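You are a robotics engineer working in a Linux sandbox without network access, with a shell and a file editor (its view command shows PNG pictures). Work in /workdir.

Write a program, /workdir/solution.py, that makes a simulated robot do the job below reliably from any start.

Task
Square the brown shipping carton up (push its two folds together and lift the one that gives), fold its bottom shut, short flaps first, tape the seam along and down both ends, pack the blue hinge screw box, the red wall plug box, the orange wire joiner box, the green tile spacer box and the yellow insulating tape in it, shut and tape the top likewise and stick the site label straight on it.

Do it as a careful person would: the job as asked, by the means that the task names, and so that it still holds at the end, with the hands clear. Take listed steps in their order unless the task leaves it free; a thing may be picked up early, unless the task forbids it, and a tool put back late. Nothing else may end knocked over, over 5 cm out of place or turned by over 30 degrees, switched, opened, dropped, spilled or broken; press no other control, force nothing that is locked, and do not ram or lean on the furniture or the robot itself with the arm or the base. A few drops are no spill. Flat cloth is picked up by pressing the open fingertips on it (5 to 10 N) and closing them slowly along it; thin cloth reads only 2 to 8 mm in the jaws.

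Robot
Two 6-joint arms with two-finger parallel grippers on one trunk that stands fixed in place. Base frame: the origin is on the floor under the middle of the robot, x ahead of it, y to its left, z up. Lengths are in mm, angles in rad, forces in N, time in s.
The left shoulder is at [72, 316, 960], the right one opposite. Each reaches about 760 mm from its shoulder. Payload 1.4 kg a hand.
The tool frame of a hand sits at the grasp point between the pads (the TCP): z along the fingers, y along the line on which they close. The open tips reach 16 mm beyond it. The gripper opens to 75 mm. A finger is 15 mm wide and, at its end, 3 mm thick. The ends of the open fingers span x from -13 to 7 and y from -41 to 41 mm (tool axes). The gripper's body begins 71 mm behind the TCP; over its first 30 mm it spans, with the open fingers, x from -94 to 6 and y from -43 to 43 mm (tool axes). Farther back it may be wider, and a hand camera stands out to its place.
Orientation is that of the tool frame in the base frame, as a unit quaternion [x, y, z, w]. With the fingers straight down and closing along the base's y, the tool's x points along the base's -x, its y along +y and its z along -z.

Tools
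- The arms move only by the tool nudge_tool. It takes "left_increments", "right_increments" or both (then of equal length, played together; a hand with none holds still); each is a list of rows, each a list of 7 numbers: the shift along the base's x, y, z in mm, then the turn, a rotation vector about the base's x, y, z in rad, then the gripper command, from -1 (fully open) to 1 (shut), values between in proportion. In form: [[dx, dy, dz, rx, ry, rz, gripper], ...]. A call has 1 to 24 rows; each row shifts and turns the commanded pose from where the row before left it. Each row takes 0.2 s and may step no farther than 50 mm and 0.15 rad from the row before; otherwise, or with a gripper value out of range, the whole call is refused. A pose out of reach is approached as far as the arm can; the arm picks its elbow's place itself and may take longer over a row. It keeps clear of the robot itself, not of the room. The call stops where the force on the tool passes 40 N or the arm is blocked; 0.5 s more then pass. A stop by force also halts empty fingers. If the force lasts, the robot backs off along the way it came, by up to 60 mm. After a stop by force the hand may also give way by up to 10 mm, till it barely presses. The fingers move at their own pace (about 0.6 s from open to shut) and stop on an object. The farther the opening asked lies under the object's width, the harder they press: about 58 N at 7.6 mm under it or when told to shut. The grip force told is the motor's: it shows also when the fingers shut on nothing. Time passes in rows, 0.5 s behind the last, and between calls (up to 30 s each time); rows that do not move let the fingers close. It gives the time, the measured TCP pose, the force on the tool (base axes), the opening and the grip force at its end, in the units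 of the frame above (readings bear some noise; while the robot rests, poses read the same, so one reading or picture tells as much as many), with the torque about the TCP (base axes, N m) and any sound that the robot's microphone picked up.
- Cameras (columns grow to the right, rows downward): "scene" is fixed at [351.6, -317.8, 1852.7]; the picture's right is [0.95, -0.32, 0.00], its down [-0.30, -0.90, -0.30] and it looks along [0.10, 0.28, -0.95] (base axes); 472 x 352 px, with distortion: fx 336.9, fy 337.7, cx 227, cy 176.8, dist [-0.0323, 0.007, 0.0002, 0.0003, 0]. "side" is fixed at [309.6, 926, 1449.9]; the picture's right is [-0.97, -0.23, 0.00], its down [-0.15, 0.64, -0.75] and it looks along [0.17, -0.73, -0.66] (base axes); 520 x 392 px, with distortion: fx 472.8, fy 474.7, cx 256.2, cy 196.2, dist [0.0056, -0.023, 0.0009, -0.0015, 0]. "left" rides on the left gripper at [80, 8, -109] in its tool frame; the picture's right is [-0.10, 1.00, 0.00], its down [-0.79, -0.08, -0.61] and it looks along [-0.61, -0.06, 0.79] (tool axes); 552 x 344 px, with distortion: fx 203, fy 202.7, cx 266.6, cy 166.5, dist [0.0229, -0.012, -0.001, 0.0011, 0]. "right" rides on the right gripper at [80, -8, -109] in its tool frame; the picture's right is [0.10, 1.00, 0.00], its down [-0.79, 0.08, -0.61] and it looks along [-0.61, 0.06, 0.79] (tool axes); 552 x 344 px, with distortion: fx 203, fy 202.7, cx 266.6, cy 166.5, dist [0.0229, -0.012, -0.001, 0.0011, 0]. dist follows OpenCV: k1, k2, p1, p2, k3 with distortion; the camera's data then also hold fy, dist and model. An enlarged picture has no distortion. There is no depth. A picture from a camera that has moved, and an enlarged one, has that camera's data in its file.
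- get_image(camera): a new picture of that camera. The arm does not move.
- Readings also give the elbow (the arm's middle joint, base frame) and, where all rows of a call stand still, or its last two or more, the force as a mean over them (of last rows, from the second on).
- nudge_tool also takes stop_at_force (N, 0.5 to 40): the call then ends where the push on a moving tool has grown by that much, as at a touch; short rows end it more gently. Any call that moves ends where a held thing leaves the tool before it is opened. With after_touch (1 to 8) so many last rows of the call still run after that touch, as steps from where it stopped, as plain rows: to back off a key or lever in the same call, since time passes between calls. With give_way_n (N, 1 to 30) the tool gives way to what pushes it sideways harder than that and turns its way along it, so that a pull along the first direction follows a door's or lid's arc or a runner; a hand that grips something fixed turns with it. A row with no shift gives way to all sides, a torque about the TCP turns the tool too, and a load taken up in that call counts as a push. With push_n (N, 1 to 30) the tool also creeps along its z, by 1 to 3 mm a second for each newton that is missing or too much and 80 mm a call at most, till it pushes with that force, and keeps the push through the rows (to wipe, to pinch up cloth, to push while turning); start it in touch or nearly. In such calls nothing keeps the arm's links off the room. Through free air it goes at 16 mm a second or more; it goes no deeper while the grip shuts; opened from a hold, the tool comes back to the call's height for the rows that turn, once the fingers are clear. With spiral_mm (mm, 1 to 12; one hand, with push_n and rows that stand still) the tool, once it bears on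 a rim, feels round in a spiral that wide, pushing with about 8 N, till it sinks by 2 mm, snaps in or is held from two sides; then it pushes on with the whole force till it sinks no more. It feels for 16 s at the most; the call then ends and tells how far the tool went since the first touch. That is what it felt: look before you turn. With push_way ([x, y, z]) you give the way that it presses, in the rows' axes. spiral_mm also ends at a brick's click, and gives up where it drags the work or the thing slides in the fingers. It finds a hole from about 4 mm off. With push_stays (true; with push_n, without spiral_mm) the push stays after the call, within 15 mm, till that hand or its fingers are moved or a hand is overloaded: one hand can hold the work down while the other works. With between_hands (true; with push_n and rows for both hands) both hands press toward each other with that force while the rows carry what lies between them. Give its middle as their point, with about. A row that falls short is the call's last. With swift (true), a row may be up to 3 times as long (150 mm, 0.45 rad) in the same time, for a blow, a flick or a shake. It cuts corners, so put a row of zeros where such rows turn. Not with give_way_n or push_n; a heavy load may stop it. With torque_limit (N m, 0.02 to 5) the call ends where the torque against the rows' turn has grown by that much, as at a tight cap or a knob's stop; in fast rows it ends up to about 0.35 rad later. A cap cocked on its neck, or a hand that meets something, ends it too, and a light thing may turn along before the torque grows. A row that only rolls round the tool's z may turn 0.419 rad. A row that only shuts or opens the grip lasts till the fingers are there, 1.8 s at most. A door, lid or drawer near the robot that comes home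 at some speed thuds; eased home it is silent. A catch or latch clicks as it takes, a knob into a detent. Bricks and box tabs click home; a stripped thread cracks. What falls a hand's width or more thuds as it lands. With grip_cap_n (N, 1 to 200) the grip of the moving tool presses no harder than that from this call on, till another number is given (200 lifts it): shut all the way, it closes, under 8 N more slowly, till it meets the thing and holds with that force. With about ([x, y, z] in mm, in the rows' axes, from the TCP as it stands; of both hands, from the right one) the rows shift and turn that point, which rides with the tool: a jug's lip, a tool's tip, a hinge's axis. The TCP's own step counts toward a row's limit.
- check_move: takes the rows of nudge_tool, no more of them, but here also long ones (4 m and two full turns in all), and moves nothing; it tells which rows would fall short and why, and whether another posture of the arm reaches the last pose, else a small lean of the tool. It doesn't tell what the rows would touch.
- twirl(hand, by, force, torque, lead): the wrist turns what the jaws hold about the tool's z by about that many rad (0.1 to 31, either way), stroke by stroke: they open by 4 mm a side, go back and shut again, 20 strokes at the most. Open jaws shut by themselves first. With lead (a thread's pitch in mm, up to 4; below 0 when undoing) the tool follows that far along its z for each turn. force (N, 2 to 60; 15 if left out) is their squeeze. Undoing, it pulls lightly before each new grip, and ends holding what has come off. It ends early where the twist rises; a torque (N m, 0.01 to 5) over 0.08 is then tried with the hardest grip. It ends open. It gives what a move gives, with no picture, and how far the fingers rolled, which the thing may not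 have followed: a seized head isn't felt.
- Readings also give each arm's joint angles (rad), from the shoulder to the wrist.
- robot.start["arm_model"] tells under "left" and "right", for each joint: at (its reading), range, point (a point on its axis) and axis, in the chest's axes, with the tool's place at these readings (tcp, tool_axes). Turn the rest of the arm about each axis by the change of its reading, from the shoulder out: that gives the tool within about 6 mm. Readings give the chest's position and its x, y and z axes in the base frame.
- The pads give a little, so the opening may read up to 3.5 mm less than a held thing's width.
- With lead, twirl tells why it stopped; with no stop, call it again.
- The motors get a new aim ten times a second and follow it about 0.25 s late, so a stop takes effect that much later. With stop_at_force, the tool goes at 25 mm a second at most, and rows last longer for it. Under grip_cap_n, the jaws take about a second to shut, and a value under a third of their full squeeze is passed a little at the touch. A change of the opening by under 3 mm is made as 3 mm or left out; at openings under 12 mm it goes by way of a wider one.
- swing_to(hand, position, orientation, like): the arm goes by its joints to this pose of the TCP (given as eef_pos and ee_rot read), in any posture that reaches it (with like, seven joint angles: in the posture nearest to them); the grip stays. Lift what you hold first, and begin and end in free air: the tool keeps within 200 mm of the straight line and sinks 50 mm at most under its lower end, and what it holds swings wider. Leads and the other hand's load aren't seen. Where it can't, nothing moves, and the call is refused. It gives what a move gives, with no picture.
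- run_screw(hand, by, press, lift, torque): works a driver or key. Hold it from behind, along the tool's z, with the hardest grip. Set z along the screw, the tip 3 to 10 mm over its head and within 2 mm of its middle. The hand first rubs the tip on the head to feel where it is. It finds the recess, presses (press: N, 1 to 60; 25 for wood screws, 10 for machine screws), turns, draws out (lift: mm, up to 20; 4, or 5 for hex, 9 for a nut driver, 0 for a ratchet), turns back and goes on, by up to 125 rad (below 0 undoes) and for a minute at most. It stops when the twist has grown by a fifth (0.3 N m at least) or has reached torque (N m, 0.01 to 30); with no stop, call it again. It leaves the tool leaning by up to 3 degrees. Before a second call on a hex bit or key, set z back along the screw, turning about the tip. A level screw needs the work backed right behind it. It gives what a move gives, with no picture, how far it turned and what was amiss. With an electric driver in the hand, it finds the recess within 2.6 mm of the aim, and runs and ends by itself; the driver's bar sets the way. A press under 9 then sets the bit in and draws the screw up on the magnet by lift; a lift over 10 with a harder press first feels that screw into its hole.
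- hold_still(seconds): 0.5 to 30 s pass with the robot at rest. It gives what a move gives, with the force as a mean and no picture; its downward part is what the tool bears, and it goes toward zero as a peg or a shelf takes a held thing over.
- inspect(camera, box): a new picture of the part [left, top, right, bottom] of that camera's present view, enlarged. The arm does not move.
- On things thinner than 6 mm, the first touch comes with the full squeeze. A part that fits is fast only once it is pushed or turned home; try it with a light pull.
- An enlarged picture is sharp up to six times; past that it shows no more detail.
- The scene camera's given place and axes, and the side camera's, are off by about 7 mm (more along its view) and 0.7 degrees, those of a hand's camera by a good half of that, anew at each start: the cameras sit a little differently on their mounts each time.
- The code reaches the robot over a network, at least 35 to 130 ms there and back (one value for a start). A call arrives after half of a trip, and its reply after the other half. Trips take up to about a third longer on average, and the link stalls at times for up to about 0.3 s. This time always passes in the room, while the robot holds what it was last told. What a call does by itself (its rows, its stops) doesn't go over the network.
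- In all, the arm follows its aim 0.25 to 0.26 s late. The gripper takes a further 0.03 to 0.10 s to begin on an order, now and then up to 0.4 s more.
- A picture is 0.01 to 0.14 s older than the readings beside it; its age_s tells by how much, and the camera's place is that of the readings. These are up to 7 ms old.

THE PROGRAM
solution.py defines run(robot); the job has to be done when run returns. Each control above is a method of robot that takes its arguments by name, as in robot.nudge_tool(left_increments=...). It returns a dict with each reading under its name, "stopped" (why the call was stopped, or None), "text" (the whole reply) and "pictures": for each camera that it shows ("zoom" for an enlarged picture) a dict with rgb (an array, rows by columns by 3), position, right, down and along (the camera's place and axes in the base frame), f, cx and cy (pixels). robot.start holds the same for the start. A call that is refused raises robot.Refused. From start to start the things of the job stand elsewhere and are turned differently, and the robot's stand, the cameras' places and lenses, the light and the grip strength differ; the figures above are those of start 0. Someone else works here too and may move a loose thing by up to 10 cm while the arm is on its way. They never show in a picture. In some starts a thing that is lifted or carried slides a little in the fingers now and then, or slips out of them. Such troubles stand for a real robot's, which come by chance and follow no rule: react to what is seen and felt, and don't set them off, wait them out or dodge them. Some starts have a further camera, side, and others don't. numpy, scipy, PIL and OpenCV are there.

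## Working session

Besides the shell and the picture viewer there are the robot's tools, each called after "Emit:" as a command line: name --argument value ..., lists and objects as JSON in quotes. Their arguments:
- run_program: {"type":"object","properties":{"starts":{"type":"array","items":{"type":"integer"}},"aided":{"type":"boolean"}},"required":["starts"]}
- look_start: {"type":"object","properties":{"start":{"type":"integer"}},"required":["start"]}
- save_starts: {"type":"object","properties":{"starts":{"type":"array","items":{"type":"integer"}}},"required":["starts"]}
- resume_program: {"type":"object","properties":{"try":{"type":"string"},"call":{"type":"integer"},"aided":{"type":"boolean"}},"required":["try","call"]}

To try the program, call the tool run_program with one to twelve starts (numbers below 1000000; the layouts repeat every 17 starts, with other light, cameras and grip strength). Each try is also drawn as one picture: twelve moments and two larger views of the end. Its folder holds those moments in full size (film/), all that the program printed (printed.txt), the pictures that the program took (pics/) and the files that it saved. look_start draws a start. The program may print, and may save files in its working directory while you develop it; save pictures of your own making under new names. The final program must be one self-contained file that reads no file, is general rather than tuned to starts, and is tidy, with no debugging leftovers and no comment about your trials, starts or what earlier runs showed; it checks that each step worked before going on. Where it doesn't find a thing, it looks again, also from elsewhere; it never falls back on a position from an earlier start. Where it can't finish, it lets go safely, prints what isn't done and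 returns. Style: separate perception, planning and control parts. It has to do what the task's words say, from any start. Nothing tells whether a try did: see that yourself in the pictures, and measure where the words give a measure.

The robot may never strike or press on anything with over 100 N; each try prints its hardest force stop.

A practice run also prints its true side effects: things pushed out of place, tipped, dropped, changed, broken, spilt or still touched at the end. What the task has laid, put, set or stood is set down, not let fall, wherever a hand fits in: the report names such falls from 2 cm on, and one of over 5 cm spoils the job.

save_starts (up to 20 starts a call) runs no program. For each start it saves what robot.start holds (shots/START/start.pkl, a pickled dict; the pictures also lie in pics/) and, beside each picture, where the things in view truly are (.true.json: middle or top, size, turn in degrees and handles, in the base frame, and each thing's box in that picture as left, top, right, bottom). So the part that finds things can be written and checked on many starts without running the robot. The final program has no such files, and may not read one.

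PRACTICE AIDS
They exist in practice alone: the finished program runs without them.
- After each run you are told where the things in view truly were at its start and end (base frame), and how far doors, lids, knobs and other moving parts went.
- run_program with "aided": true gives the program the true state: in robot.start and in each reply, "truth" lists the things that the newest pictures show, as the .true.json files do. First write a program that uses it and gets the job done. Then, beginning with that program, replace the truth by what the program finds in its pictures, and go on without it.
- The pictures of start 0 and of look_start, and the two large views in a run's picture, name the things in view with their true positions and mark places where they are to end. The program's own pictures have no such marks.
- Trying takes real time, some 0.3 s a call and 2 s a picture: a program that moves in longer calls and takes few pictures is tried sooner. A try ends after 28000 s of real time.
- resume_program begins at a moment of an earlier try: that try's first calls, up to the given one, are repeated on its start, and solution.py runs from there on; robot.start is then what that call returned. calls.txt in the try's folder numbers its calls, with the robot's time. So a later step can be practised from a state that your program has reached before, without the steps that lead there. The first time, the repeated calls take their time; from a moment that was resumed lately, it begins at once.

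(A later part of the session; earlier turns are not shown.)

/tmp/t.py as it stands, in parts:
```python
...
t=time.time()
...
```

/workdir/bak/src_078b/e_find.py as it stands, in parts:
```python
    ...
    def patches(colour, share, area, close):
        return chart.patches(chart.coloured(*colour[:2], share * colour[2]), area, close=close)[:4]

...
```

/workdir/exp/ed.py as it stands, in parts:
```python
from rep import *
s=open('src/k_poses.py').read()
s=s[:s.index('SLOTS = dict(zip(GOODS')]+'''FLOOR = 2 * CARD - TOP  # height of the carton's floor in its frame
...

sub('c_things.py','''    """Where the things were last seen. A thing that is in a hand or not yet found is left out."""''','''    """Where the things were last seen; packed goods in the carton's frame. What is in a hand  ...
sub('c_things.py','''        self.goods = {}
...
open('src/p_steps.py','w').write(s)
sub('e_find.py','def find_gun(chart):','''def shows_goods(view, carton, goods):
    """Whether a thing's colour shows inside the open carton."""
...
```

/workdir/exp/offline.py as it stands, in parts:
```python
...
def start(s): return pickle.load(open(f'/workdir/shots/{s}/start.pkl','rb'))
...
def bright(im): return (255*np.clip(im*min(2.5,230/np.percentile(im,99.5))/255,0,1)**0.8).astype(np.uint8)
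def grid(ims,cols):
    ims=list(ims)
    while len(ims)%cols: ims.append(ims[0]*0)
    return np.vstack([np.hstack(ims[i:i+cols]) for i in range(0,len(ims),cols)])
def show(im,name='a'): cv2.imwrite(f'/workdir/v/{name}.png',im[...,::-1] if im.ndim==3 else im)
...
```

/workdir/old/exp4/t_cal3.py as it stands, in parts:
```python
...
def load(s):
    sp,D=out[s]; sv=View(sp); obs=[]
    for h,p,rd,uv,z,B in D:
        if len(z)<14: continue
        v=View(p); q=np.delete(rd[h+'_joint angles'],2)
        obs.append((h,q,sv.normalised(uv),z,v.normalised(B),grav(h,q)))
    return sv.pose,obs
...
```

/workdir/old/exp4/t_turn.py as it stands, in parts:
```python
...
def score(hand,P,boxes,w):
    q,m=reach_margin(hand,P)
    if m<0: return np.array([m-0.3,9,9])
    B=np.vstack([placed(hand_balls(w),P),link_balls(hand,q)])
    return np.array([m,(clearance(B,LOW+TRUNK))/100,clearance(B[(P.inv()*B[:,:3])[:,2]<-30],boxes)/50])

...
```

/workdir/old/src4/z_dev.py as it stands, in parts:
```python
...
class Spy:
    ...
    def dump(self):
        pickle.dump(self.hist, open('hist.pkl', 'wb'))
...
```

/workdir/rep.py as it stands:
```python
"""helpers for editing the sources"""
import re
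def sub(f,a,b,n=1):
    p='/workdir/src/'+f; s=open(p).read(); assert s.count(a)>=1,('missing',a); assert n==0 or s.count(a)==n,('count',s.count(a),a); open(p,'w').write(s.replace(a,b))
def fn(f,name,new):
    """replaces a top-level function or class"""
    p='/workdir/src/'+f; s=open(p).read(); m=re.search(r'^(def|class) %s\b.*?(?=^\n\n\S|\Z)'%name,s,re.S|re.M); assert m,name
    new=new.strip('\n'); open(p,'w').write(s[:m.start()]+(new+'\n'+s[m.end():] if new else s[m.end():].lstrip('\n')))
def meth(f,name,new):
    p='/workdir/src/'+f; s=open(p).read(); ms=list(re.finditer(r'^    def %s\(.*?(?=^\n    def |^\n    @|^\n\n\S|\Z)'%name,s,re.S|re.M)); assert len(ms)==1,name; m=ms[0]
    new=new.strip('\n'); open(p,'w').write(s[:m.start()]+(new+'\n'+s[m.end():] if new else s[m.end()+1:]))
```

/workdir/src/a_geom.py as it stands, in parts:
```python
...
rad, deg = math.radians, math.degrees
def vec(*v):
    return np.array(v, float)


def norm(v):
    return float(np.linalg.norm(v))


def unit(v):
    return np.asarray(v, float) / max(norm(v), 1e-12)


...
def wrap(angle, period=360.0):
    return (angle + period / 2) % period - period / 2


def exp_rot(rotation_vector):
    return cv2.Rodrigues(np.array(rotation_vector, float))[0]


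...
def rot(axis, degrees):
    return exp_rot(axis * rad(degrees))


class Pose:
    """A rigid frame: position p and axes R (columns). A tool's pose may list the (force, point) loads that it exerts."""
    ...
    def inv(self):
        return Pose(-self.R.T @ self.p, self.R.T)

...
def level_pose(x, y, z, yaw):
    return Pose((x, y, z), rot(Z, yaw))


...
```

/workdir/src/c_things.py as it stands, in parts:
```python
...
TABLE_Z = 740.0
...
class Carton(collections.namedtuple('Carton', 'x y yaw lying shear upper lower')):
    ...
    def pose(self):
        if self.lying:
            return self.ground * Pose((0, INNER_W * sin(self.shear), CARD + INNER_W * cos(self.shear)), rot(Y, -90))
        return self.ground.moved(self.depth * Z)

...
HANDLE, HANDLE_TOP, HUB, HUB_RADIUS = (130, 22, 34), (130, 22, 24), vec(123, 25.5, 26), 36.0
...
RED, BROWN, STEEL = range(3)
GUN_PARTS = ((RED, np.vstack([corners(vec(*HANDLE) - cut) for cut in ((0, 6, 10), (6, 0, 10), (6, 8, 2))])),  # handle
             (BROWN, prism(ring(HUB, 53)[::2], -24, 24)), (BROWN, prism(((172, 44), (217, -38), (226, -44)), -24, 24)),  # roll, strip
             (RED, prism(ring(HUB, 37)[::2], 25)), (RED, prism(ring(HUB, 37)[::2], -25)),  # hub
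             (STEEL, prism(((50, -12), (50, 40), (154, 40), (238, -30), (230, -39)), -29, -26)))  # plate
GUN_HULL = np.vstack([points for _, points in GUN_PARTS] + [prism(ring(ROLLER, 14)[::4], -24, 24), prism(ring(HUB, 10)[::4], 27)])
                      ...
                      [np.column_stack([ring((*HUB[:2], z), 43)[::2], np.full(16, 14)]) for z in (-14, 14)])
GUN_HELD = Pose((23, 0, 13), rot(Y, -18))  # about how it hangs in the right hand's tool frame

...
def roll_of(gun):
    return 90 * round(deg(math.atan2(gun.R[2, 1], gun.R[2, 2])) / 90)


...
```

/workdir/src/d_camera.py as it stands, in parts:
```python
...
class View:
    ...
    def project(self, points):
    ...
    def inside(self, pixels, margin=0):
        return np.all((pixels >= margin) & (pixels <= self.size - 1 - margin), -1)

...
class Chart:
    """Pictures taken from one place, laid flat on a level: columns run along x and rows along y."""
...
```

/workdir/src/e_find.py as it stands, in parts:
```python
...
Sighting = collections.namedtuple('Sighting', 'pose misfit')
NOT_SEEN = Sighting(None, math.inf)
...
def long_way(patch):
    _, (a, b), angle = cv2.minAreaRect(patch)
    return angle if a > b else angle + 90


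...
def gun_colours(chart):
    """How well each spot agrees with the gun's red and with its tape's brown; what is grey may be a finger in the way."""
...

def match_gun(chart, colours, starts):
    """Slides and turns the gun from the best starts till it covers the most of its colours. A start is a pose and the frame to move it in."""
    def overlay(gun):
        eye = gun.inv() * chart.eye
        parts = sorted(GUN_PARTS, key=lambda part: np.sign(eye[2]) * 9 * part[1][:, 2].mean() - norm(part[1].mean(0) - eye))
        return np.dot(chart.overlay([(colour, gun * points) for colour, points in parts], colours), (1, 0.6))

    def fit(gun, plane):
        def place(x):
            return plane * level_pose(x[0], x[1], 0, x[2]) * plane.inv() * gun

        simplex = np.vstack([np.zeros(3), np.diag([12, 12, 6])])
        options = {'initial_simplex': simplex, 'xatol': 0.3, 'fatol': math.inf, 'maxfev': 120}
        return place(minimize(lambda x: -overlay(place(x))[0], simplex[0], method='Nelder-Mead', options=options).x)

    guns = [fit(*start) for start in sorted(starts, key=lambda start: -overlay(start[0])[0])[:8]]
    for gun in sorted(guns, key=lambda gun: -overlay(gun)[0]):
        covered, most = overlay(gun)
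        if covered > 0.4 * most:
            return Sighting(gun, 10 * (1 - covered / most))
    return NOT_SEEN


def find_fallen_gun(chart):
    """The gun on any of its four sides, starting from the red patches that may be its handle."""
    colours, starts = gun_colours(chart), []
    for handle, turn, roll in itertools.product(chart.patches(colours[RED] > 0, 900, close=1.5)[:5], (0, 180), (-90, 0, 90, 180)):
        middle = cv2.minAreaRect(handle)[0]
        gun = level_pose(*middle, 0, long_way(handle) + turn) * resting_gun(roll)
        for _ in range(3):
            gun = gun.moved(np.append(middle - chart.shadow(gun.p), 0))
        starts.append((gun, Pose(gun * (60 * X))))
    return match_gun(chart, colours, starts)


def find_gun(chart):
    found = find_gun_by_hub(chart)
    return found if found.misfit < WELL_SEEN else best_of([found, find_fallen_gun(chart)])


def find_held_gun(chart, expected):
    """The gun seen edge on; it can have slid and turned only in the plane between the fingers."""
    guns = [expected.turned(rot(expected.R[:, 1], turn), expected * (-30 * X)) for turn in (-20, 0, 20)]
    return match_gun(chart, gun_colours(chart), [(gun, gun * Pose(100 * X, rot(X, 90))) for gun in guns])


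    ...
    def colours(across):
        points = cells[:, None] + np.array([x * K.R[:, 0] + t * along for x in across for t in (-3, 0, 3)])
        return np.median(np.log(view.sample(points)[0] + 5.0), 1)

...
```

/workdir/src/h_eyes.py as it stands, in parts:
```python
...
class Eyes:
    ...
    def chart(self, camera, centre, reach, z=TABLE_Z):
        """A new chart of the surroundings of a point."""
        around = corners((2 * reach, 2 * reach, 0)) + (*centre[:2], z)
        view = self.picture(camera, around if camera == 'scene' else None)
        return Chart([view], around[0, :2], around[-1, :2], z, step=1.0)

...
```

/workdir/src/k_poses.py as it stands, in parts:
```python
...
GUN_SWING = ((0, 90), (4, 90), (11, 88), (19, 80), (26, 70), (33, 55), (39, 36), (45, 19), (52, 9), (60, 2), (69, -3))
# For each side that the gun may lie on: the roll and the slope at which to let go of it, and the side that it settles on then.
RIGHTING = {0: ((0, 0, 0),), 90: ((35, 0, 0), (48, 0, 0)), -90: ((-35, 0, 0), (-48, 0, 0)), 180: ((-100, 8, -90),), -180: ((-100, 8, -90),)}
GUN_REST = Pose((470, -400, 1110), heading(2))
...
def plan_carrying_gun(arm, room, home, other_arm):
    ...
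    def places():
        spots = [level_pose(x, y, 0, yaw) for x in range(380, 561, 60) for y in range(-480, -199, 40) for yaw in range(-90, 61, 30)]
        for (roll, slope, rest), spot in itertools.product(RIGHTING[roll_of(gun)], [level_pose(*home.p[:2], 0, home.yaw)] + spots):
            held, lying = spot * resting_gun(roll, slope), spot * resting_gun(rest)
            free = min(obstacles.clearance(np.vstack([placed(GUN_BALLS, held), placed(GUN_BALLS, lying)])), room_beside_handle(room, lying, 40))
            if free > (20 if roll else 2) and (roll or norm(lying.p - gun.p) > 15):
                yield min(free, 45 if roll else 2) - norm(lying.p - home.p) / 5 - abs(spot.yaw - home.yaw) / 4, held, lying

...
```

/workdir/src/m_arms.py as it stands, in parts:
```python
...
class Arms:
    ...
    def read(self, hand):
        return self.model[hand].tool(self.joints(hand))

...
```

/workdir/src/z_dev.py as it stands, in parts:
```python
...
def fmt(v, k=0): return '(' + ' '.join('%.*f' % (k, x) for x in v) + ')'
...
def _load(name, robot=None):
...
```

```bash
cd /workdir && cat exp/t35.py | head -30; python3 - <<'E'
exec(open('/workdir/exp/offline.py').read())
import collections
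G=collections.defaultdict(list)
for r in sorted(glob.glob('runs/07[6-9]_*')+glob.glob('runs/08[01]_*')):
    for f in sorted(glob.glob(r+'/p*_sight_gun_*.pkl')+glob.glob(r+'/p*_survey_scene.pkl')+glob.glob(r+'/p*_sweep_right.pkl')):
        n=int(f.split('/p')[-1][:4])
        if n<60: continue
        p=_load(f); t=p['truth'].get('red tape gun')
        if not t or t['n']<n-1 or t['tilt']==0: continue
        G[(r[5:],tuple(np.round(np.array(t['handles'][0])/4)),t['tilt']//4)].append((f,t))
out=[]
for k,v in G.items():
    hs=[f for f,_ in v if 'right' in f]; sc=[f for f,_ in v if 'scene' in f]
    print(k[0],v[0][1]['handles'][0],v[0][1]['yaw'],v[0][1]['tilt'],len(hs),len(sc)); out.append((v[0][1],hs,sc))
pickle.dump(out,open('exp/fallen.pkl','wb'))
E
```

```text
exec(open('/workdir/exp/offline.py').read())
print([(r,round(resting_gun(r).p[2],1)) for r in (0,90,-90,180)])
import time
Q=[]
for f in sorted(glob.glob('/workdir/runs/078*/p*_held_gun_scene.pkl'))[::3]:
    a=_load(f); tool=a['tools']['right']; middle=tool*GUN_HELD*GUN_MASS_CENTRE
    around=corners((380,380,0))+middle; ch=Chart([a['view']],around[0,:2],around[-1,:2],middle[2],step=1.0); P,m=find_held_gun(ch,tool*GUN_HELD)
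    h=P and tool.inv()*P; Q.append((m,*h.p,deg(math.atan2(h.R[2,0],h.R[0,0]))) if P else (99,0,0,0,0))
Q=np.array(Q); print('held',Q.mean(0),Q.max(0),Q.min(0))
# all table pictures of the right side: hits, misses, false finds
res=collections.Counter()
for run in sys.argv[1:]:
    fs=[f for f in sorted(glob.glob('/workdir/runs/%s/p[0-9]*.pkl'%run)) if re.search('sweep_right|sight_gun|look_round_|see_|taped|shown',f)]
    for f in fs[::max(1,len(fs)//22)]:
        p=_load(f); t=p['truth'].get('red tape gun'); v=p['view']
        if not t or t['handles'][0][2]>800 or 'look_round' in f: continue
        vis=v.inside(v.project(np.array([t['centre'],t['handles'][0]])),0).all()
        P,m=find_fallen_gun(Chart([v],*GUN_AREA,TABLE_Z))
        good=P and norm(P.p-t['handles'][0])<28 and abs(wrap(P.yaw-t['yaw']))<8 and abs(abs(roll_of(P))-t['tilt'])<20
        k='good' if good else 'none' if not P else 'WRONG'; res[k,bool(vis)]+=1
        if k=='WRONG': print(f[14:],'%.1f'%m,fmt(P.p),round(P.yaw),roll_of(P),'true',fmt(t['handles'][0]),t['yaw'],t['tilt'])
print(res)
076_start16 [483.0, -162.0, 761.0] -22.0 174 1 0
076_start16 [481.0, -162.0, 761.0] -21.0 176 9 0
076_start5 [502.0, -247.0, 761.0] -57.0 176 76 0
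077_start0 [485.0, -130.0, 761.0] -37.0 176 3 0
077_start12 [443.0, -151.0, 761.0] -1.0 176 15 0
077_start14 [611.0, -45.0, 772.0] -126.0 90 18 0
077_start2 [283.0, -75.0, 772.0] -31.0 90 12 0
077_start5 [646.0, -144.0, 761.0] -89.0 176 1 0
077_start5 [648.0, -144.0, 761.0] -89.0 174 1 0
077_start5 [653.0, -143.0, 761.0] -90.0 175 1 0
077_start5 [651.0, -142.0, 761.0] -90.0 176 1 0
077_start5 [585.0, -266.0, 761.0] -82.0 176 6 0
077_start5 [436.0, -461.0, 761.0] 2.0 176 5 0
077_start7 [478.0, -204.0, 761.0] -39.0 174 1 0
077_start7 [477.0, -206.0, 761.0] -39.0 176 1 0
077_start7 [435.0, -380.0, 761.0] -1.0 176 18 0
077_start9 [541.0, -91.0, 761.0] -44.0 176 1 0
078_start24 [358.0, -226.0, 772.0] -37.0 90 8 0
078_start24 [392.0, -238.0, 772.0] -38.0 90 5 0
078_start24 [425.0, -250.0, 772.0] -39.0 90 8 0
078_start24 [454.0, -259.0, 772.0] -40.0 90 8 0
078_start24 [458.0, -254.0, 772.0] -39.0 90 8 0
078_start24 [464.0, -248.0, 772.0] -42.0 90 18 0
078_start24 [471.0, -243.0, 772.0] -44.0 90 6 0
078_start24 [476.0, -242.0, 772.0] -43.0 90 8 0
078_start24 [513.0, -238.0, 772.0] -50.0 90 25 0
078_start24 [518.0, -235.0, 772.0] -47.0 90 2 0
078_start24 [523.0, -231.0, 772.0] -44.0 90 8 0
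078_start24 [529.0, -225.0, 772.0] -45.0 90 7 0
078_start24 [534.0, -220.0, 772.0] -42.0 90 6 0
078_start24 [566.0, -216.0, 772.0] -48.0 90 19 0
078_start24 [587.0, -226.0, 772.0] -50.0 90 25 0
078_start24 [545.0, -395.0, 772.0] -5.0 90 4 0
078_start24 [545.0, -398.0, 772.0] -4.0 90 6 0
078_start24 [548.0, -390.0, 772.0] -7.0 90 2 0
078_start24 [550.0, -392.0, 772.0] -7.0 90 8 0
078_start24 [551.0, -395.0, 772.0] -6.0 90 10 0
078_start24 [591.0, -403.0, 772.0] -6.0 90 15 0
078_start24 [617.0, -409.0, 772.0] -6.0 90 4 0
078_start24 [618.0, -405.0, 772.0] -7.0 90 2 0
078_start24 [619.0, -403.0, 772.0] -8.0 90 2 0
078_start24 [649.0, -409.0, 772.0] -6.0 90 11 0
078_start24 [649.0, -413.0, 772.0] -5.0 90 15 0
078_start24 [650.0, -415.0, 772.0] -4.0 90 2 0
078_start24 [651.0, -420.0, 772.0] -2.0 90 2 0
078_start24 [659.0, -423.0, 772.0] -1.0 90 6 0
078_start24 [659.0, -429.0, 772.0] 1.0 90 6 0
078_start24 [684.0, -437.0, 772.0] 4.0 90 11 0
078_start24 [685.0, -433.0, 772.0] 3.0 90 2 0
078_start24 [685.0, -426.0, 772.0] 0.0 90 28 0
078_start24 [687.0, -429.0, 772.0] 1.0 90 17 0
078_start24 [705.0, -433.0, 772.0] 4.0 90 4 0
078_start24 [705.0, -435.0, 772.0] 4.0 90 2 0
078_start24 [706.0, -440.0, 772.0] 6.0 90 17 0
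078_start24 [707.0, -440.0, 772.0] 6.0 90 4 0
078_start30 [446.0, -472.0, 761.0] 113.0 176 0 3
078_start30 [444.0, -472.0, 761.0] 113.0 174 0 4
078_start30 [444.0, -473.0, 761.0] 113.0 176 2 0
078_start30 [442.0, -474.0, 761.0] 113.0 174 1 0
078_start30 [442.0, -475.0, 761.0] 113.0 176 1 2
078_start30 [437.0, -478.0, 761.0] 112.0 174 0 3
078_start30 [438.0, -478.0, 761.0] 112.0 175 0 1
078_start30 [438.0, -478.0, 761.0] 112.0 176 1 1
078_start30 [436.0, -479.0, 761.0] 112.0 176 1 0
078_start30 [433.0, -480.0, 761.0] 112.0 174 2 0
078_start30 [431.0, -483.0, 761.0] 111.0 176 0 4
078_start30 [429.0, -484.0, 761.0] 111.0 174 1 3
078_start30 [429.0, -484.0, 761.0] 111.0 176 1 0
078_start30 [426.0, -486.0, 761.0] 111.0 175 1 0
078_start30 [427.0, -486.0, 761.0] 110.0 176 1 0
078_start30 [422.0, -489.0, 761.0] 110.0 176 0 3
078_start30 [421.0, -489.0, 761.0] 110.0 174 1 4
078_start30 [420.0, -490.0, 761.0] 110.0 176 1 0
078_start30 [418.0, -491.0, 761.0] 109.0 175 1 0
078_start30 [418.0, -492.0, 761.0] 109.0 176 1 0
078_start30 [414.0, -494.0, 761.0] 109.0 175 2 3
078_start30 [415.0, -494.0, 761.0] 109.0 176 3 8
078_start30 [413.0, -494.0, 761.0] 109.0 174 1 8
078_start30 [413.0, -495.0, 761.0] 109.0 176 2 4
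078_start30 [410.0, -496.0, 761.0] 108.0 175 5 3
078_start30 [406.0, -499.0, 761.0] 108.0 176 2 9
078_start30 [404.0, -500.0, 761.0] 108.0 174 5 9
078_start30 [404.0, -500.0, 761.0] 108.0 176 3 3
078_start30 [407.0, -498.0, 761.0] 111.0 176 3 4
078_start30 [420.0, -493.0, 761.0] 120.0 176 1 3
078_start30 [419.0, -494.0, 761.0] 120.0 175 0 2
078_start30 [422.0, -493.0, 761.0] 121.0 176 3 3
078_start30 [424.0, -493.0, 761.0] 124.0 175 2 6
078_start30 [427.0, -493.0, 761.0] 126.0 175 2 4
078_start30 [428.0, -492.0, 761.0] 126.0 176 0 4
078_start30 [430.0, -492.0, 761.0] 128.0 176 3 8
078_start30 [432.0, -491.0, 761.0] 130.0 175 1 3
078_start30 [435.0, -491.0, 761.0] 133.0 174 0 1
078_start30 [436.0, -490.0, 761.0] 133.0 175 0 3
078_start30 [437.0, -489.0, 761.0] 133.0 176 0 3
078_start30 [439.0, -489.0, 761.0] 135.0 176 3 6
078_start30 [439.0, -489.0, 761.0] 136.0 175 1 6
078_start30 [443.0, -487.0, 761.0] 138.0 176 3 6
078_start30 [443.0, -487.0, 761.0] 139.0 174 1 3
078_start30 [448.0, -484.0, 761.0] 142.0 176 2 3
078_start30 [447.0, -484.0, 761.0] 142.0 175 0 7
078_start30 [451.0, -482.0, 761.0] 144.0 176 3 6
078_start30 [450.0, -482.0, 761.0] 144.0 176 0 2
078_start30 [450.0, -482.0, 761.0] 145.0 174 1 0
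078_start30 [451.0, -482.0, 761.0] 145.0 174 0 6
078_start30 [454.0, -479.0, 761.0] 148.0 176 1 4
078_start30 [454.0, -479.0, 761.0] 148.0 175 1 0
078_start30 [457.0, -476.0, 761.0] 150.0 175 0 5
078_start30 [458.0, -475.0, 761.0] 150.0 176 1 4
078_start30 [459.0, -474.0, 761.0] 151.0 176 2 9
078_start30 [459.0, -474.0, 761.0] 153.0 175 1 3
078_start30 [462.0, -470.0, 761.0] 155.0 176 2 2
078_start30 [463.0, -469.0, 761.0] 156.0 176 1 3
078_start30 [462.0, -471.0, 761.0] 156.0 175 1 3
078_start30 [466.0, -466.0, 761.0] 158.0 176 0 3
078_start30 [465.0, -467.0, 761.0] 158.0 175 0 3
078_start30 [467.0, -465.0, 761.0] 159.0 176 4 6
078_start30 [467.0, -465.0, 761.0] 160.0 174 0 4
078_start30 [470.0, -461.0, 761.0] 162.0 176 2 5
078_start30 [469.0, -461.0, 761.0] 162.0 176 0 2
078_start30 [470.0, -460.0, 761.0] 164.0 174 0 2
078_start30 [471.0, -458.0, 761.0] 163.0 176 2 6
078_start30 [472.0, -456.0, 761.0] 166.0 175 6 27
078_start30 [474.0, -453.0, 761.0] 167.0 176 1 3
078_start30 [475.0, -452.0, 761.0] 167.0 176 11 39
078_start30 [474.0, -453.0, 761.0] 167.0 175 0 2
078_start30 [475.0, -454.0, 761.0] 167.0 176 48 162
078_start30 [475.0, -454.0, 761.0] 167.0 175 32 105
078_start30 [476.0, -459.0, 761.0] 166.0 175 4 15
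078_start30 [558.0, -388.0, 761.0] -63.0 175 3 0
078_start30 [558.0, -387.0, 761.0] -63.0 176 1 0
078_start30 [349.0, -211.0, 761.0] 11.0 174 1 0
078_start30 [348.0, -211.0, 761.0] 11.0 176 2 0
078_start30 [347.0, -207.0, 761.0] 10.0 176 1 0
078_start30 [346.0, -206.0, 761.0] 10.0 176 1 0
078_start30 [346.0, -204.0, 761.0] 10.0 174 1 0
078_start30 [345.0, -203.0, 761.0] 10.0 176 5 0
078_start30 [594.0, -350.0, 873.0] -52.0 90 76 0
078_start30 [584.0, -335.0, 858.0] -53.0 90 1 0
078_start30 [579.0, -329.0, 850.0] -53.0 90 1 0
078_start30 [536.0, -274.0, 772.0] -52.0 90 2 0
078_start30 [540.0, -273.0, 772.0] -51.0 90 4 0
078_start30 [548.0, -268.0, 772.0] -54.0 90 2 0
078_start30 [586.0, -267.0, 772.0] -63.0 90 10 0
078_start30 [596.0, -267.0, 772.0] -65.0 90 20 0
078_start30 [624.0, -269.0, 772.0] -75.0 90 6 0
078_start30 [652.0, -286.0, 772.0] -81.0 90 22 0
078_start30 [663.0, -287.0, 772.0] -65.0 90 238 0
081_start34 [459.0, -328.0, 825.0] 19.0 90 14 0
081_start34 [414.0, -321.0, 772.0] 30.0 90 4 0
081_start34 [410.0, -314.0, 772.0] 28.0 90 5 0
081_start34 [405.0, -303.0, 772.0] 25.0 90 1 0
081_start35 [531.0, -201.0, 761.0] -67.0 176 2 0
081_start35 [485.0, -240.0, 908.0] -60.0 90 2 0
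081_start35 [350.0, -171.0, 772.0] -42.0 90 1 0
081_start35 [341.0, -162.0, 772.0] -43.0 90 1 0
081_start41 [414.0, -485.0, 838.0] 39.0 28 6 0
081_start41 [418.0, -479.0, 835.0] 38.0 26 2 0
081_start41 [419.0, -478.0, 834.0] 38.0 26 9 0
081_start41 [420.0, -476.0, 833.0] 38.0 26 1 0
081_start41 [426.0, -470.0, 830.0] 37.0 25 1 0
081_start41 [426.0, -469.0, 830.0] 37.0 25 2 0
081_start41 [432.0, -463.0, 827.0] 36.0 23 4 0
081_start41 [410.0, -429.0, 817.0] 28.0 20 6 0
081_start44 [461.0, -398.0, 758.0] 94.0 90 1 0
081_start44 [468.0, -396.0, 758.0] 95.0 90 1 0
081_start44 [475.0, -392.0, 758.0] 97.0 90 1 0
081_start44 [485.0, -388.0, 758.0] 101.0 90 1 0
```

```bash
cd /workdir && python3 - <<'E'
from rep import *
fn('e_find.py','match_gun','''
def gun_overlay(chart, colours, gun):
    """How much of its own colours the gun would cover on the chart, and how much it could."""
    eye = gun.inv() * chart.eye
    parts = sorted(GUN_PARTS, key=lambda part: np.sign(eye[2]) * 9 * part[1][:, 2].mean() - norm(part[1].mean(0) - eye))
    return np.dot(chart.overlay([(colour, gun * points) for colour, points in parts], colours), (1, 0.6))


def climb(score, steps, trials):
    """The numbers, near zero, that score best; `steps` are the first steps to try."""
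    simplex = np.vstack([np.zeros(len(steps)), np.diag(steps)])
    options = {'initial_simplex': simplex, 'xatol': 0.3, 'fatol': math.inf, 'maxfev': trials}
    return minimize(lambda x: -score(x), simplex[0], method='Nelder-Mead', options=options).x


def match_gun(chart, colours, starts):
    """Slides and turns the gun from the best starts till it covers the most of its colours. A start is a pose and the frame to move it in."""
    def covered(gun):
        return gun_overlay(chart, colours, gun)[0]

    def fit(gun, plane):
        def place(x):
            return plane * level_pose(x[0], x[1], 0, x[2]) * plane.inv() * gun

        return place(climb(lambda x: covered(place(x)), (12, 12, 6), 120))

    guns = [fit(*start) for start in sorted(starts, key=lambda start: -covered(start[0]))[:8]]
    for gun in sorted(guns, key=covered, reverse=True):
        share = covered(gun) / max(1, gun_overlay(chart, colours, gun)[1])
        if share > 0.4:
            return Sighting(gun, 10 * (1 - share))
    return NOT_SEEN
''')
sub('e_find.py','''    for handle, turn, roll in itertools.product(chart.patches(colours[RED] > 0, 900, close=1.5)[:5], (0, 180), (-90, 0, 90, 180)):
        middle = cv2.minAreaRect(handle)[0]
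        gun = level_pose(*middle, 0, long_way(handle) + turn) * resting_gun(roll)''','''    for handle, turn, rest in itertools.product(chart.patches(colours[RED] > 0, 900, close=1.5)[:5], (0, 180), GUN_RESTS):
        middle = cv2.minAreaRect(handle)[0]
        gun = level_pose(*middle, 0, long_way(handle) + turn) * resting_gun(*rest)''')
sub('e_find.py','"""The gun on any of its four sides, starting','"""The gun in any way that it can rest on the table, starting')
sub('e_find.py','''def find_held_gun(''','''def meeting_point(eyes, points):
    """The point nearest to the lines of sight from the eyes through the points."""
    across = [1.001 * np.eye(3) - np.outer(way, way) for way in map(unit, np.subtract(points, eyes))]
    return np.linalg.solve(sum(across), sum(matrix @ point for matrix, point in zip(across, points)))


def find_leaning_gun(charts):
    """The gun however it lies, even on something, from charts that are seen from different places."""
    seen = [(chart, gun_colours(chart), find_gun(chart).pose) for chart in charts]
    seen = [(chart, colours, gun, gun_overlay(chart, colours, gun)[1]) for chart, colours, gun in seen if gun]
    if len(seen) < 2:
        return NOT_SEEN

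    def share(gun):
        return np.mean([gun_overlay(chart, colours, gun)[0] / most for chart, colours, _, most in seen])

    def fit(gun):
        def place(x):
            return gun * Pose(60 * X) * Pose(x[:3], exp_rot(np.radians(x[3:]))) * Pose(-60 * X)

        return place(climb(lambda x: share(place(x)) - max(0, TABLE_Z - (place(x) * GUN_HULL)[:, 2].min()) / 200, (10, 10, 10, 15, 6, 6), 250))

    starts = [gun for _, _, gun, _ in seen]
    for pair, roll in itertools.product(itertools.combinations(seen, 2), range(0, 360, 45)):
        handle, hub = (meeting_point([s[0].eye for s in pair], [s[2] * point for s in pair]) for point in (0 * X, HUB * (1, 1, 0)))
        x, y, z = hub - handle
        axes = rot(Z, deg(math.atan2(y, x))) @ rot(Y, -deg(math.atan2(z, math.hypot(x, y)))) @ rot(X, roll) @ rot(Z, -12)
        starts.append(Pose(handle, axes))
    gun = fit(max(map(fit, sorted(starts, key=share)[-4:]), key=share))
    return Sighting(gun, 10 * max(0, 1 - share(gun)))


def find_held_gun(''')
sub('c_things.py','''GUN_HELD = Pose(''','''GUN_RESTS = ((0, 0), (90, 6.7), (180, 3.7), (-90, 21), (-90, -47))  # the rolls and slopes at which it rests on a table
GUN_HELD = Pose(''')
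fn('c_things.py','resting_gun','''
def resting_gun(roll, slope):
    """The gun on the table under the origin, rolled about its handle; unrolled, it lies on its plate."""
    R = rot(Y, -slope) @ rot(X, roll)
    return Pose((TABLE_Z - (GUN_HULL @ R[2]).min()) * Z, R)
''')
sub('k_poses.py','''# For each side that the gun may lie on: the roll and the slope at which to let go of it, and the side that it settles on then.
RIGHTING = {0: ((0, 0, 0),), 90: ((35, 0, 0), (48, 0, 0)), -90: ((-35, 0, 0), (-48, 0, 0)), 180: ((-100, 8, -90),), -180: ((-100, 8, -90),)}''',
'''# For each side that the gun may lie on: the rolls at which to let go of it, its slope then, and the rest that it settles in.
RIGHTING = {0: ((0,), 0, (0, 0)), 90: ((35, 48), 0, (0, 0)), 270: ((-35, -48), 0, (0, 0)), 180: ((-100,), 8, (-90, 21))}''')
sub('k_poses.py','''        for (roll, slope, rest), spot in itertools.product(RIGHTING[roll_of(gun)], [level_pose(*home.p[:2], 0, home.yaw)] + spots):
            held, lying = spot * resting_gun(roll, slope), spot * resting_gun(rest)''','''        rolls, slope, rest = RIGHTING[roll_of(gun)]
        for roll, spot in itertools.product(rolls, [level_pose(*home.p[:2], 0, home.yaw)] + spots):
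            held, lying = spot * resting_gun(roll, slope), spot * resting_gun(*rest)''')
sub('c_things.py','return 90 * round(deg(math.atan2(gun.R[2, 1], gun.R[2, 2])) / 90)','return 90 * round(deg(math.atan2(gun.R[2, 1], gun.R[2, 2])) / 90) % 360')
E
cat > exp/t43.py <<'E'
exec(open('/workdir/exp/offline.py').read())
import time
D=pickle.load(open('exp/fallen.pkl','rb')); ims=[]; cnt=0
for t,hs,sc in D:
    if len(hs)+min(1,len(sc))<2: continue
    if '078_start' in (hs+sc)[0] and t['handles'][0][2]<800:
        cnt+=1
        if cnt%9: continue
    c=vec(*t['centre']); P=[_load(f) for f in (hs[:14]+sc[:7])]
    P=[p for p in P if p['view'].inside(p['view'].project(np.array([t['centre'],t['handles'][0]])),5).all()]
    if len(P)<2: continue
    W=[unit(p['view'].pose.p-c) for p in P]
    k=min(itertools.combinations(range(len(P)),min(3,len(P))),key=lambda k:sum(W[a]@W[b] for a,b in itertools.combinations(k,2)))
    ang=max(deg(math.acos(min(1,W[a]@W[b]))) for a,b in itertools.combinations(k,2))
    if ang<15: continue
    t0=time.time(); charts=[Chart([P[i]['view']],c[:2]-300,c[:2]+300,TABLE_Z,step=1.5) for i in k]; g,m=find_leaning_gun(charts)
    name=(hs+sc)[0].split('/')[1]
    if not g: print(name,'none'); continue
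    print(name,'ang %.0f'%ang,len(k),'true',fmt(t['handles'][0]),t['yaw'],t['tilt'],'err',fmt(g*(-7*X)-t['handles'][0]),'yaw %.0f tilt %.0f roll %.0f m %.1f'%(wrap(g.yaw-t['yaw']),deg(math.acos(g.R[2,2])),deg(math.atan2(g.R[2,1],g.R[2,2])),m),'%.0fs'%(time.time()-t0))
E
python3 exp/t43.py
```

```text
076_start16 ang 44 3 true (481 -162 761) -21.0 176 err (5 1 0) yaw 0 tilt 176 roll 178 m 3.0 2s
076_start5 ang 61 3 true (502 -247 761) -57.0 176 err (1 -1 4) yaw -1 tilt 176 roll 178 m 1.8 2s
077_start12 ang 68 3 true (443 -151 761) -1.0 176 err (4 -1 0) yaw -1 tilt 175 roll 176 m 2.6 2s
077_start14 none
077_start2 ang 34 3 true (283 -75 772) -31.0 90 err (-2 -3 -1) yaw 0 tilt 89 roll -89 m 1.5 2s
077_start5 ang 39 3 true (436 -461 761) 2.0 176 err (-3 -0 0) yaw 0 tilt 177 roll 179 m 1.5 1s
077_start7 ang 28 3 true (435 -380 761) -1.0 176 err (-0 -2 3) yaw 0 tilt 176 roll 177 m 2.0 2s
078_start24 ang 33 3 true (513 -238 772) -50.0 90 err (2 2 5) yaw -0 tilt 90 roll -90 m 2.5 2s
078_start30 ang 52 3 true (414 -494 761) 109.0 175 err (3 2 -0) yaw 8 tilt 174 roll 175 m 5.2 1s
078_start30 ang 18 2 true (420 -493 761) 120.0 176 err (3 -2 -1) yaw 0 tilt 176 roll 176 m 2.1 1s
078_start30 ang 32 2 true (443 -487 761) 139.0 174 err (1 0 -1) yaw 1 tilt 176 roll 176 m 2.3 1s
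078_start30 ang 31 2 true (462 -471 761) 156.0 175 err (-0 2 -1) yaw -0 tilt 175 roll 176 m 1.5 1s
078_start30 ang 31 3 true (476 -459 761) 166.0 175 err (-1 0 -1) yaw 0 tilt 175 roll 177 m 1.9 2s
078_start30 ang 49 3 true (594 -350 873) -52.0 90 err (-18 -11 12) yaw -176 tilt 151 roll 176 m 0.0 1s
081_start34 ang 63 3 true (459 -328 825) 19.0 90 err (0 0 -2) yaw 1 tilt 92 roll -92 m 1.2 2s
081_start34 ang 43 2 true (410 -314 772) 28.0 90 err (3 1 1) yaw -1 tilt 92 roll -93 m 1.5 1s
081_start41 ang 62 3 true (414 -485 838) 39.0 28 err (-1 2 2) yaw 0 tilt 29 roll -21 m 2.5 2s
081_start41 ang 15 2 true (418 -479 835) 38.0 26 err (-3 3 3) yaw 0 tilt 28 roll -20 m 0.0 2s
081_start41 ang 70 3 true (419 -478 834) 38.0 26 err (-3 0 1) yaw -0 tilt 27 roll -20 m 0.0 2s
081_start41 ang 35 3 true (432 -463 827) 36.0 23 err (-2 -0 -1) yaw 0 tilt 24 roll -17 m 0.0 3s
081_start41 ang 78 3 true (410 -429 817) 28.0 20 err (30 -23 -53) yaw 39 tilt 156 roll 156 m 4.7 2s
```

```bash
cd /workdir && cat > exp/t44.py <<'E'
exec(open('/workdir/exp/offline.py').read())
D=pickle.load(open('exp/fallen.pkl','rb')); ims=[]
for t,hs,sc in D:
    if t['handles'][0] not in ([594.,-350.,873.],[410.,-429.,817.]): continue
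    c=vec(*t['centre']); P=[_load(f) for f in (hs[:14]+sc[:7])]
    P=[p for p in P if p['view'].inside(p['view'].project(np.array([t['centre'],t['handles'][0]])),5).all()]
    W=[unit(p['view'].pose.p-c) for p in P]
    k=min(itertools.combinations(range(len(P)),min(3,len(P))),key=lambda k:sum(W[a]@W[b] for a,b in itertools.combinations(k,2)))
    charts=[Chart([P[i]['view']],c[:2]-300,c[:2]+300,TABLE_Z,step=1.5) for i in k]; g,m=find_leaning_gun(charts)
    for i,ch in zip(k,charts):
        v=P[i]['view']; im=cv2.resize(bright(v.rgb),(552,344)); s=find_gun(ch); print(s.pose and (s.pose.p,round(s.pose.yaw),roll_of(s.pose)),s.misfit)
        for G,col in ((g,(0,255,0)),(s.pose,(0,0,255))):
            if G:
                for u in v.project(G*GUN_HULL): cv2.circle(im,(int(u[0]),int(u[1])),1,col,-1)
        ims.append(im)
show(grid(ims,3))
E
rm -f v/a.png; python3 exp/t44.py
```

```text
(array([ 729.7, -207.4,  760. ]), 106, 180) 0.5552247665347942
(array([ 880.3, -455.6,  760. ]), 43, 180) 1.1867950435577568
None inf
(array([ 447.1, -456.6,  760. ]), 70, 180) 4.968761358607443
(array([ 380.2, -523.5,  760.7]), -130, 90) 5.631730187136914
None inf
```

View /workdir/v/a.png

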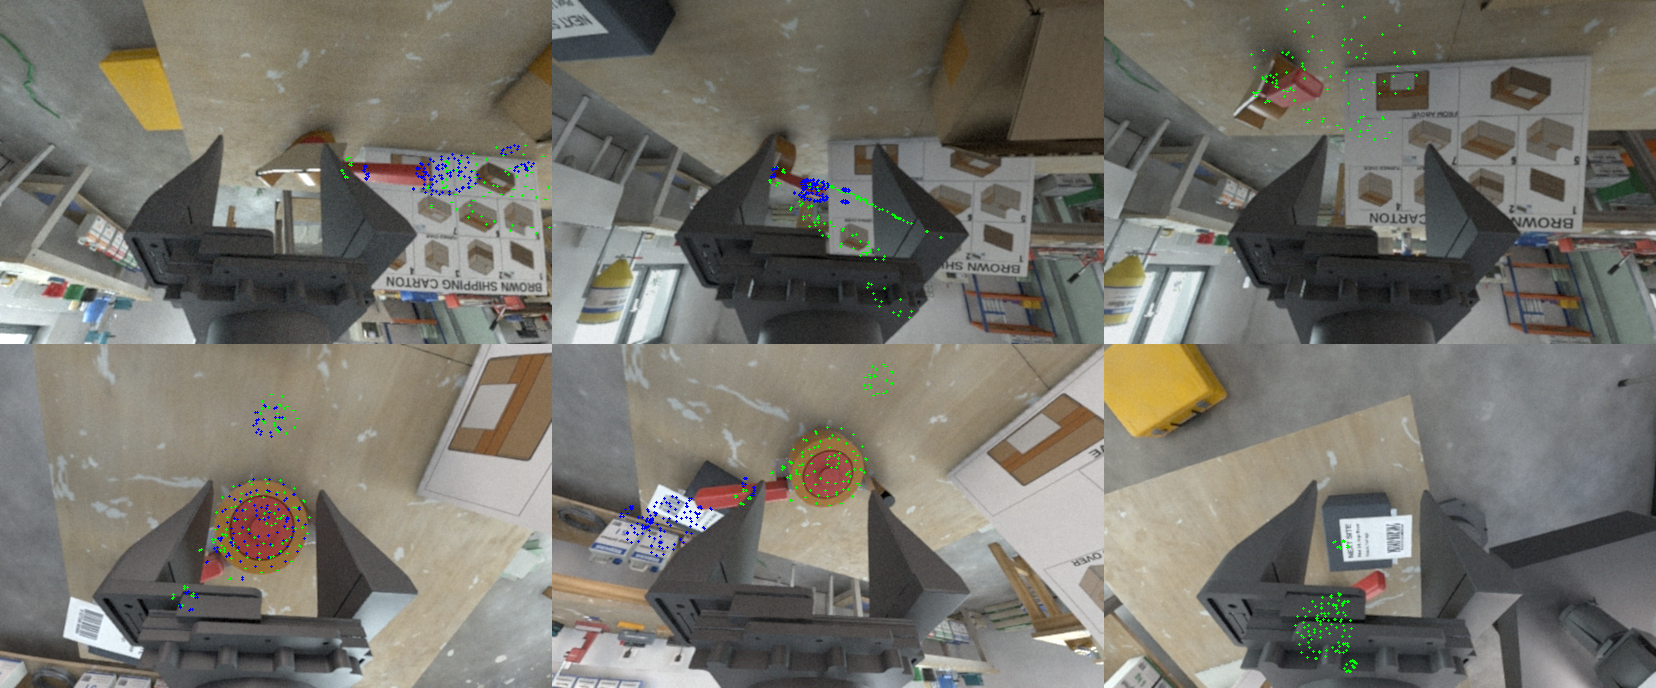

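```bash
cd /workdir && python3 - <<'E'
from rep import *
fn('e_find.py','meeting_point','')
fn('e_find.py','find_leaning_gun','''
def raised_guns(gun, eye):
    """Poses in which the gun's handle and its roll would show from the eye where they do now, but at other heights."""
    ends = gun * np.array([0 * X, HUB * (1, 1, 0)])
    for heights in itertools.product(range(20, 260, 25), repeat=2):
        handle, hub = eye + (ends - eye) * ((TABLE_Z + vec(*heights) - eye[2]) / (ends[:, 2] - eye[2]))[:, None]
        x, y, z = hub - handle
        for roll in range(0, 360, 45) if abs(norm(hub - handle) - norm(HUB[:2])) < 25 else ():
            yield Pose(handle, rot(Z, deg(math.atan2(y, x))) @ rot(Y, -deg(math.atan2(z, math.hypot(x, y)))) @ rot(X, roll) @ rot(Z, -12))


def find_leaning_gun(charts):
    """The gun however it lies, even on something, from charts that are seen from different places."""
    colours = [gun_colours(chart) for chart in charts]

    def overlays(gun):
        return np.array([gun_overlay(*seen, gun) for seen in zip(charts, colours)]).T

    def share(gun):
        covered, most = overlays(gun)
        return np.mean(covered / (most + 200))

    def fit(gun):
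        def place(x):
            return gun * Pose(60 * X) * Pose(x[:3], exp_rot(np.radians(x[3:]))) * Pose(-60 * X)

        def score(x):
            return np.mean(overlays(place(x))[0] / (most + 200)) - max(0, TABLE_Z - (place(x) * GUN_HULL)[:, 2].min()) / 200

        most = overlays(gun)[1]
        return place(climb(score, (10, 10, 10, 15, 6, 6), 250))

    rough = [(find_gun(chart).pose, chart.eye) for chart in charts]
    starts = [start for gun, eye in rough if gun for start in sorted([gun, *raised_guns(gun, eye)], key=share)[-3:]]
    if not starts:
        return NOT_SEEN
    gun = fit(max(map(fit, starts), key=share))
    return Sighting(gun, 10 * (1 - share(gun)))
''')
E
sed -i 's/c\[:2\]-300,c\[:2\]+300,TABLE_Z,step=1.5/c[:2]-350,c[:2]+350,TABLE_Z+50,step=1.5/' exp/t43.py; export OMP_NUM_THREADS=1; python3 exp/t43.py | cut -c1-120
```

```text
076_start16 ang 44 3 true (481 -162 761) -21.0 176 err (6 0 1) yaw 1 tilt 174 roll -178 m 3.1 4s
076_start5 ang 61 3 true (502 -247 761) -57.0 176 err (1 -1 4) yaw -1 tilt 176 roll 178 m 2.7 4s
077_start12 ang 68 3 true (443 -151 761) -1.0 176 err (3 -1 0) yaw -1 tilt 175 roll 176 m 3.2 4s
077_start14 ang 43 3 true (611 -45 772) -126.0 90 err (-3 -4 3) yaw -1 tilt 89 roll -89 m 4.1 2s
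077_start2 ang 34 3 true (283 -75 772) -31.0 90 err (-2 -4 -1) yaw -0 tilt 88 roll -88 m 2.1 4s
077_start5 ang 39 3 true (436 -461 761) 2.0 176 err (-2 0 0) yaw -0 tilt 177 roll 179 m 4.5 3s
077_start7 ang 28 3 true (435 -380 761) -1.0 176 err (-0 -1 3) yaw 0 tilt 176 roll 178 m 3.1 3s
078_start24 ang 33 3 true (513 -238 772) -50.0 90 err (2 2 5) yaw 0 tilt 89 roll -89 m 3.2 4s
078_start30 ang 52 3 true (414 -494 761) 109.0 175 err (3 1 -0) yaw 8 tilt 175 roll 175 m 5.6 4s
078_start30 ang 18 2 true (420 -493 761) 120.0 176 err (3 -2 -2) yaw 0 tilt 175 roll 176 m 2.9 2s
078_start30 ang 32 2 true (443 -487 761) 139.0 174 err (1 1 -0) yaw 1 tilt 176 roll 176 m 3.0 2s
078_start30 ang 31 2 true (462 -471 761) 156.0 175 err (-0 2 -2) yaw -0 tilt 175 roll 176 m 2.4 2s
078_start30 ang 31 3 true (476 -459 761) 166.0 175 err (-1 0 -2) yaw 0 tilt 176 roll 177 m 2.8 4s
078_start30 ang 49 3 true (594 -350 873) -52.0 90 err (7 5 -3) yaw 152 tilt 112 roll 113 m 6.4 3s
081_start34 ang 63 3 true (459 -328 825) 19.0 90 err (1 0 -1) yaw 1 tilt 92 roll -92 m 4.3 2s
081_start34 ang 43 2 true (410 -314 772) 28.0 90 err (2 1 2) yaw -1 tilt 92 roll -93 m 1.9 2s
081_start41 ang 62 3 true (414 -485 838) 39.0 28 err (-2 2 2) yaw 0 tilt 29 roll -21 m 3.3 6s
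081_start41 ang 15 2 true (418 -479 835) 38.0 26 err (-3 3 3) yaw -0 tilt 27 roll -20 m 2.8 4s
081_start41 ang 70 3 true (419 -478 834) 38.0 26 err (-3 -0 1) yaw -0 tilt 27 roll -20 m 2.0 4s
081_start41 ang 35 3 true (432 -463 827) 36.0 23 err (-2 -0 -0) yaw 0 tilt 24 roll -17 m 2.9 5s
081_start41 ang 78 3 true (410 -429 817) 28.0 20 err (-1 -0 1) yaw 0 tilt 20 roll -16 m 6.2 3s
```

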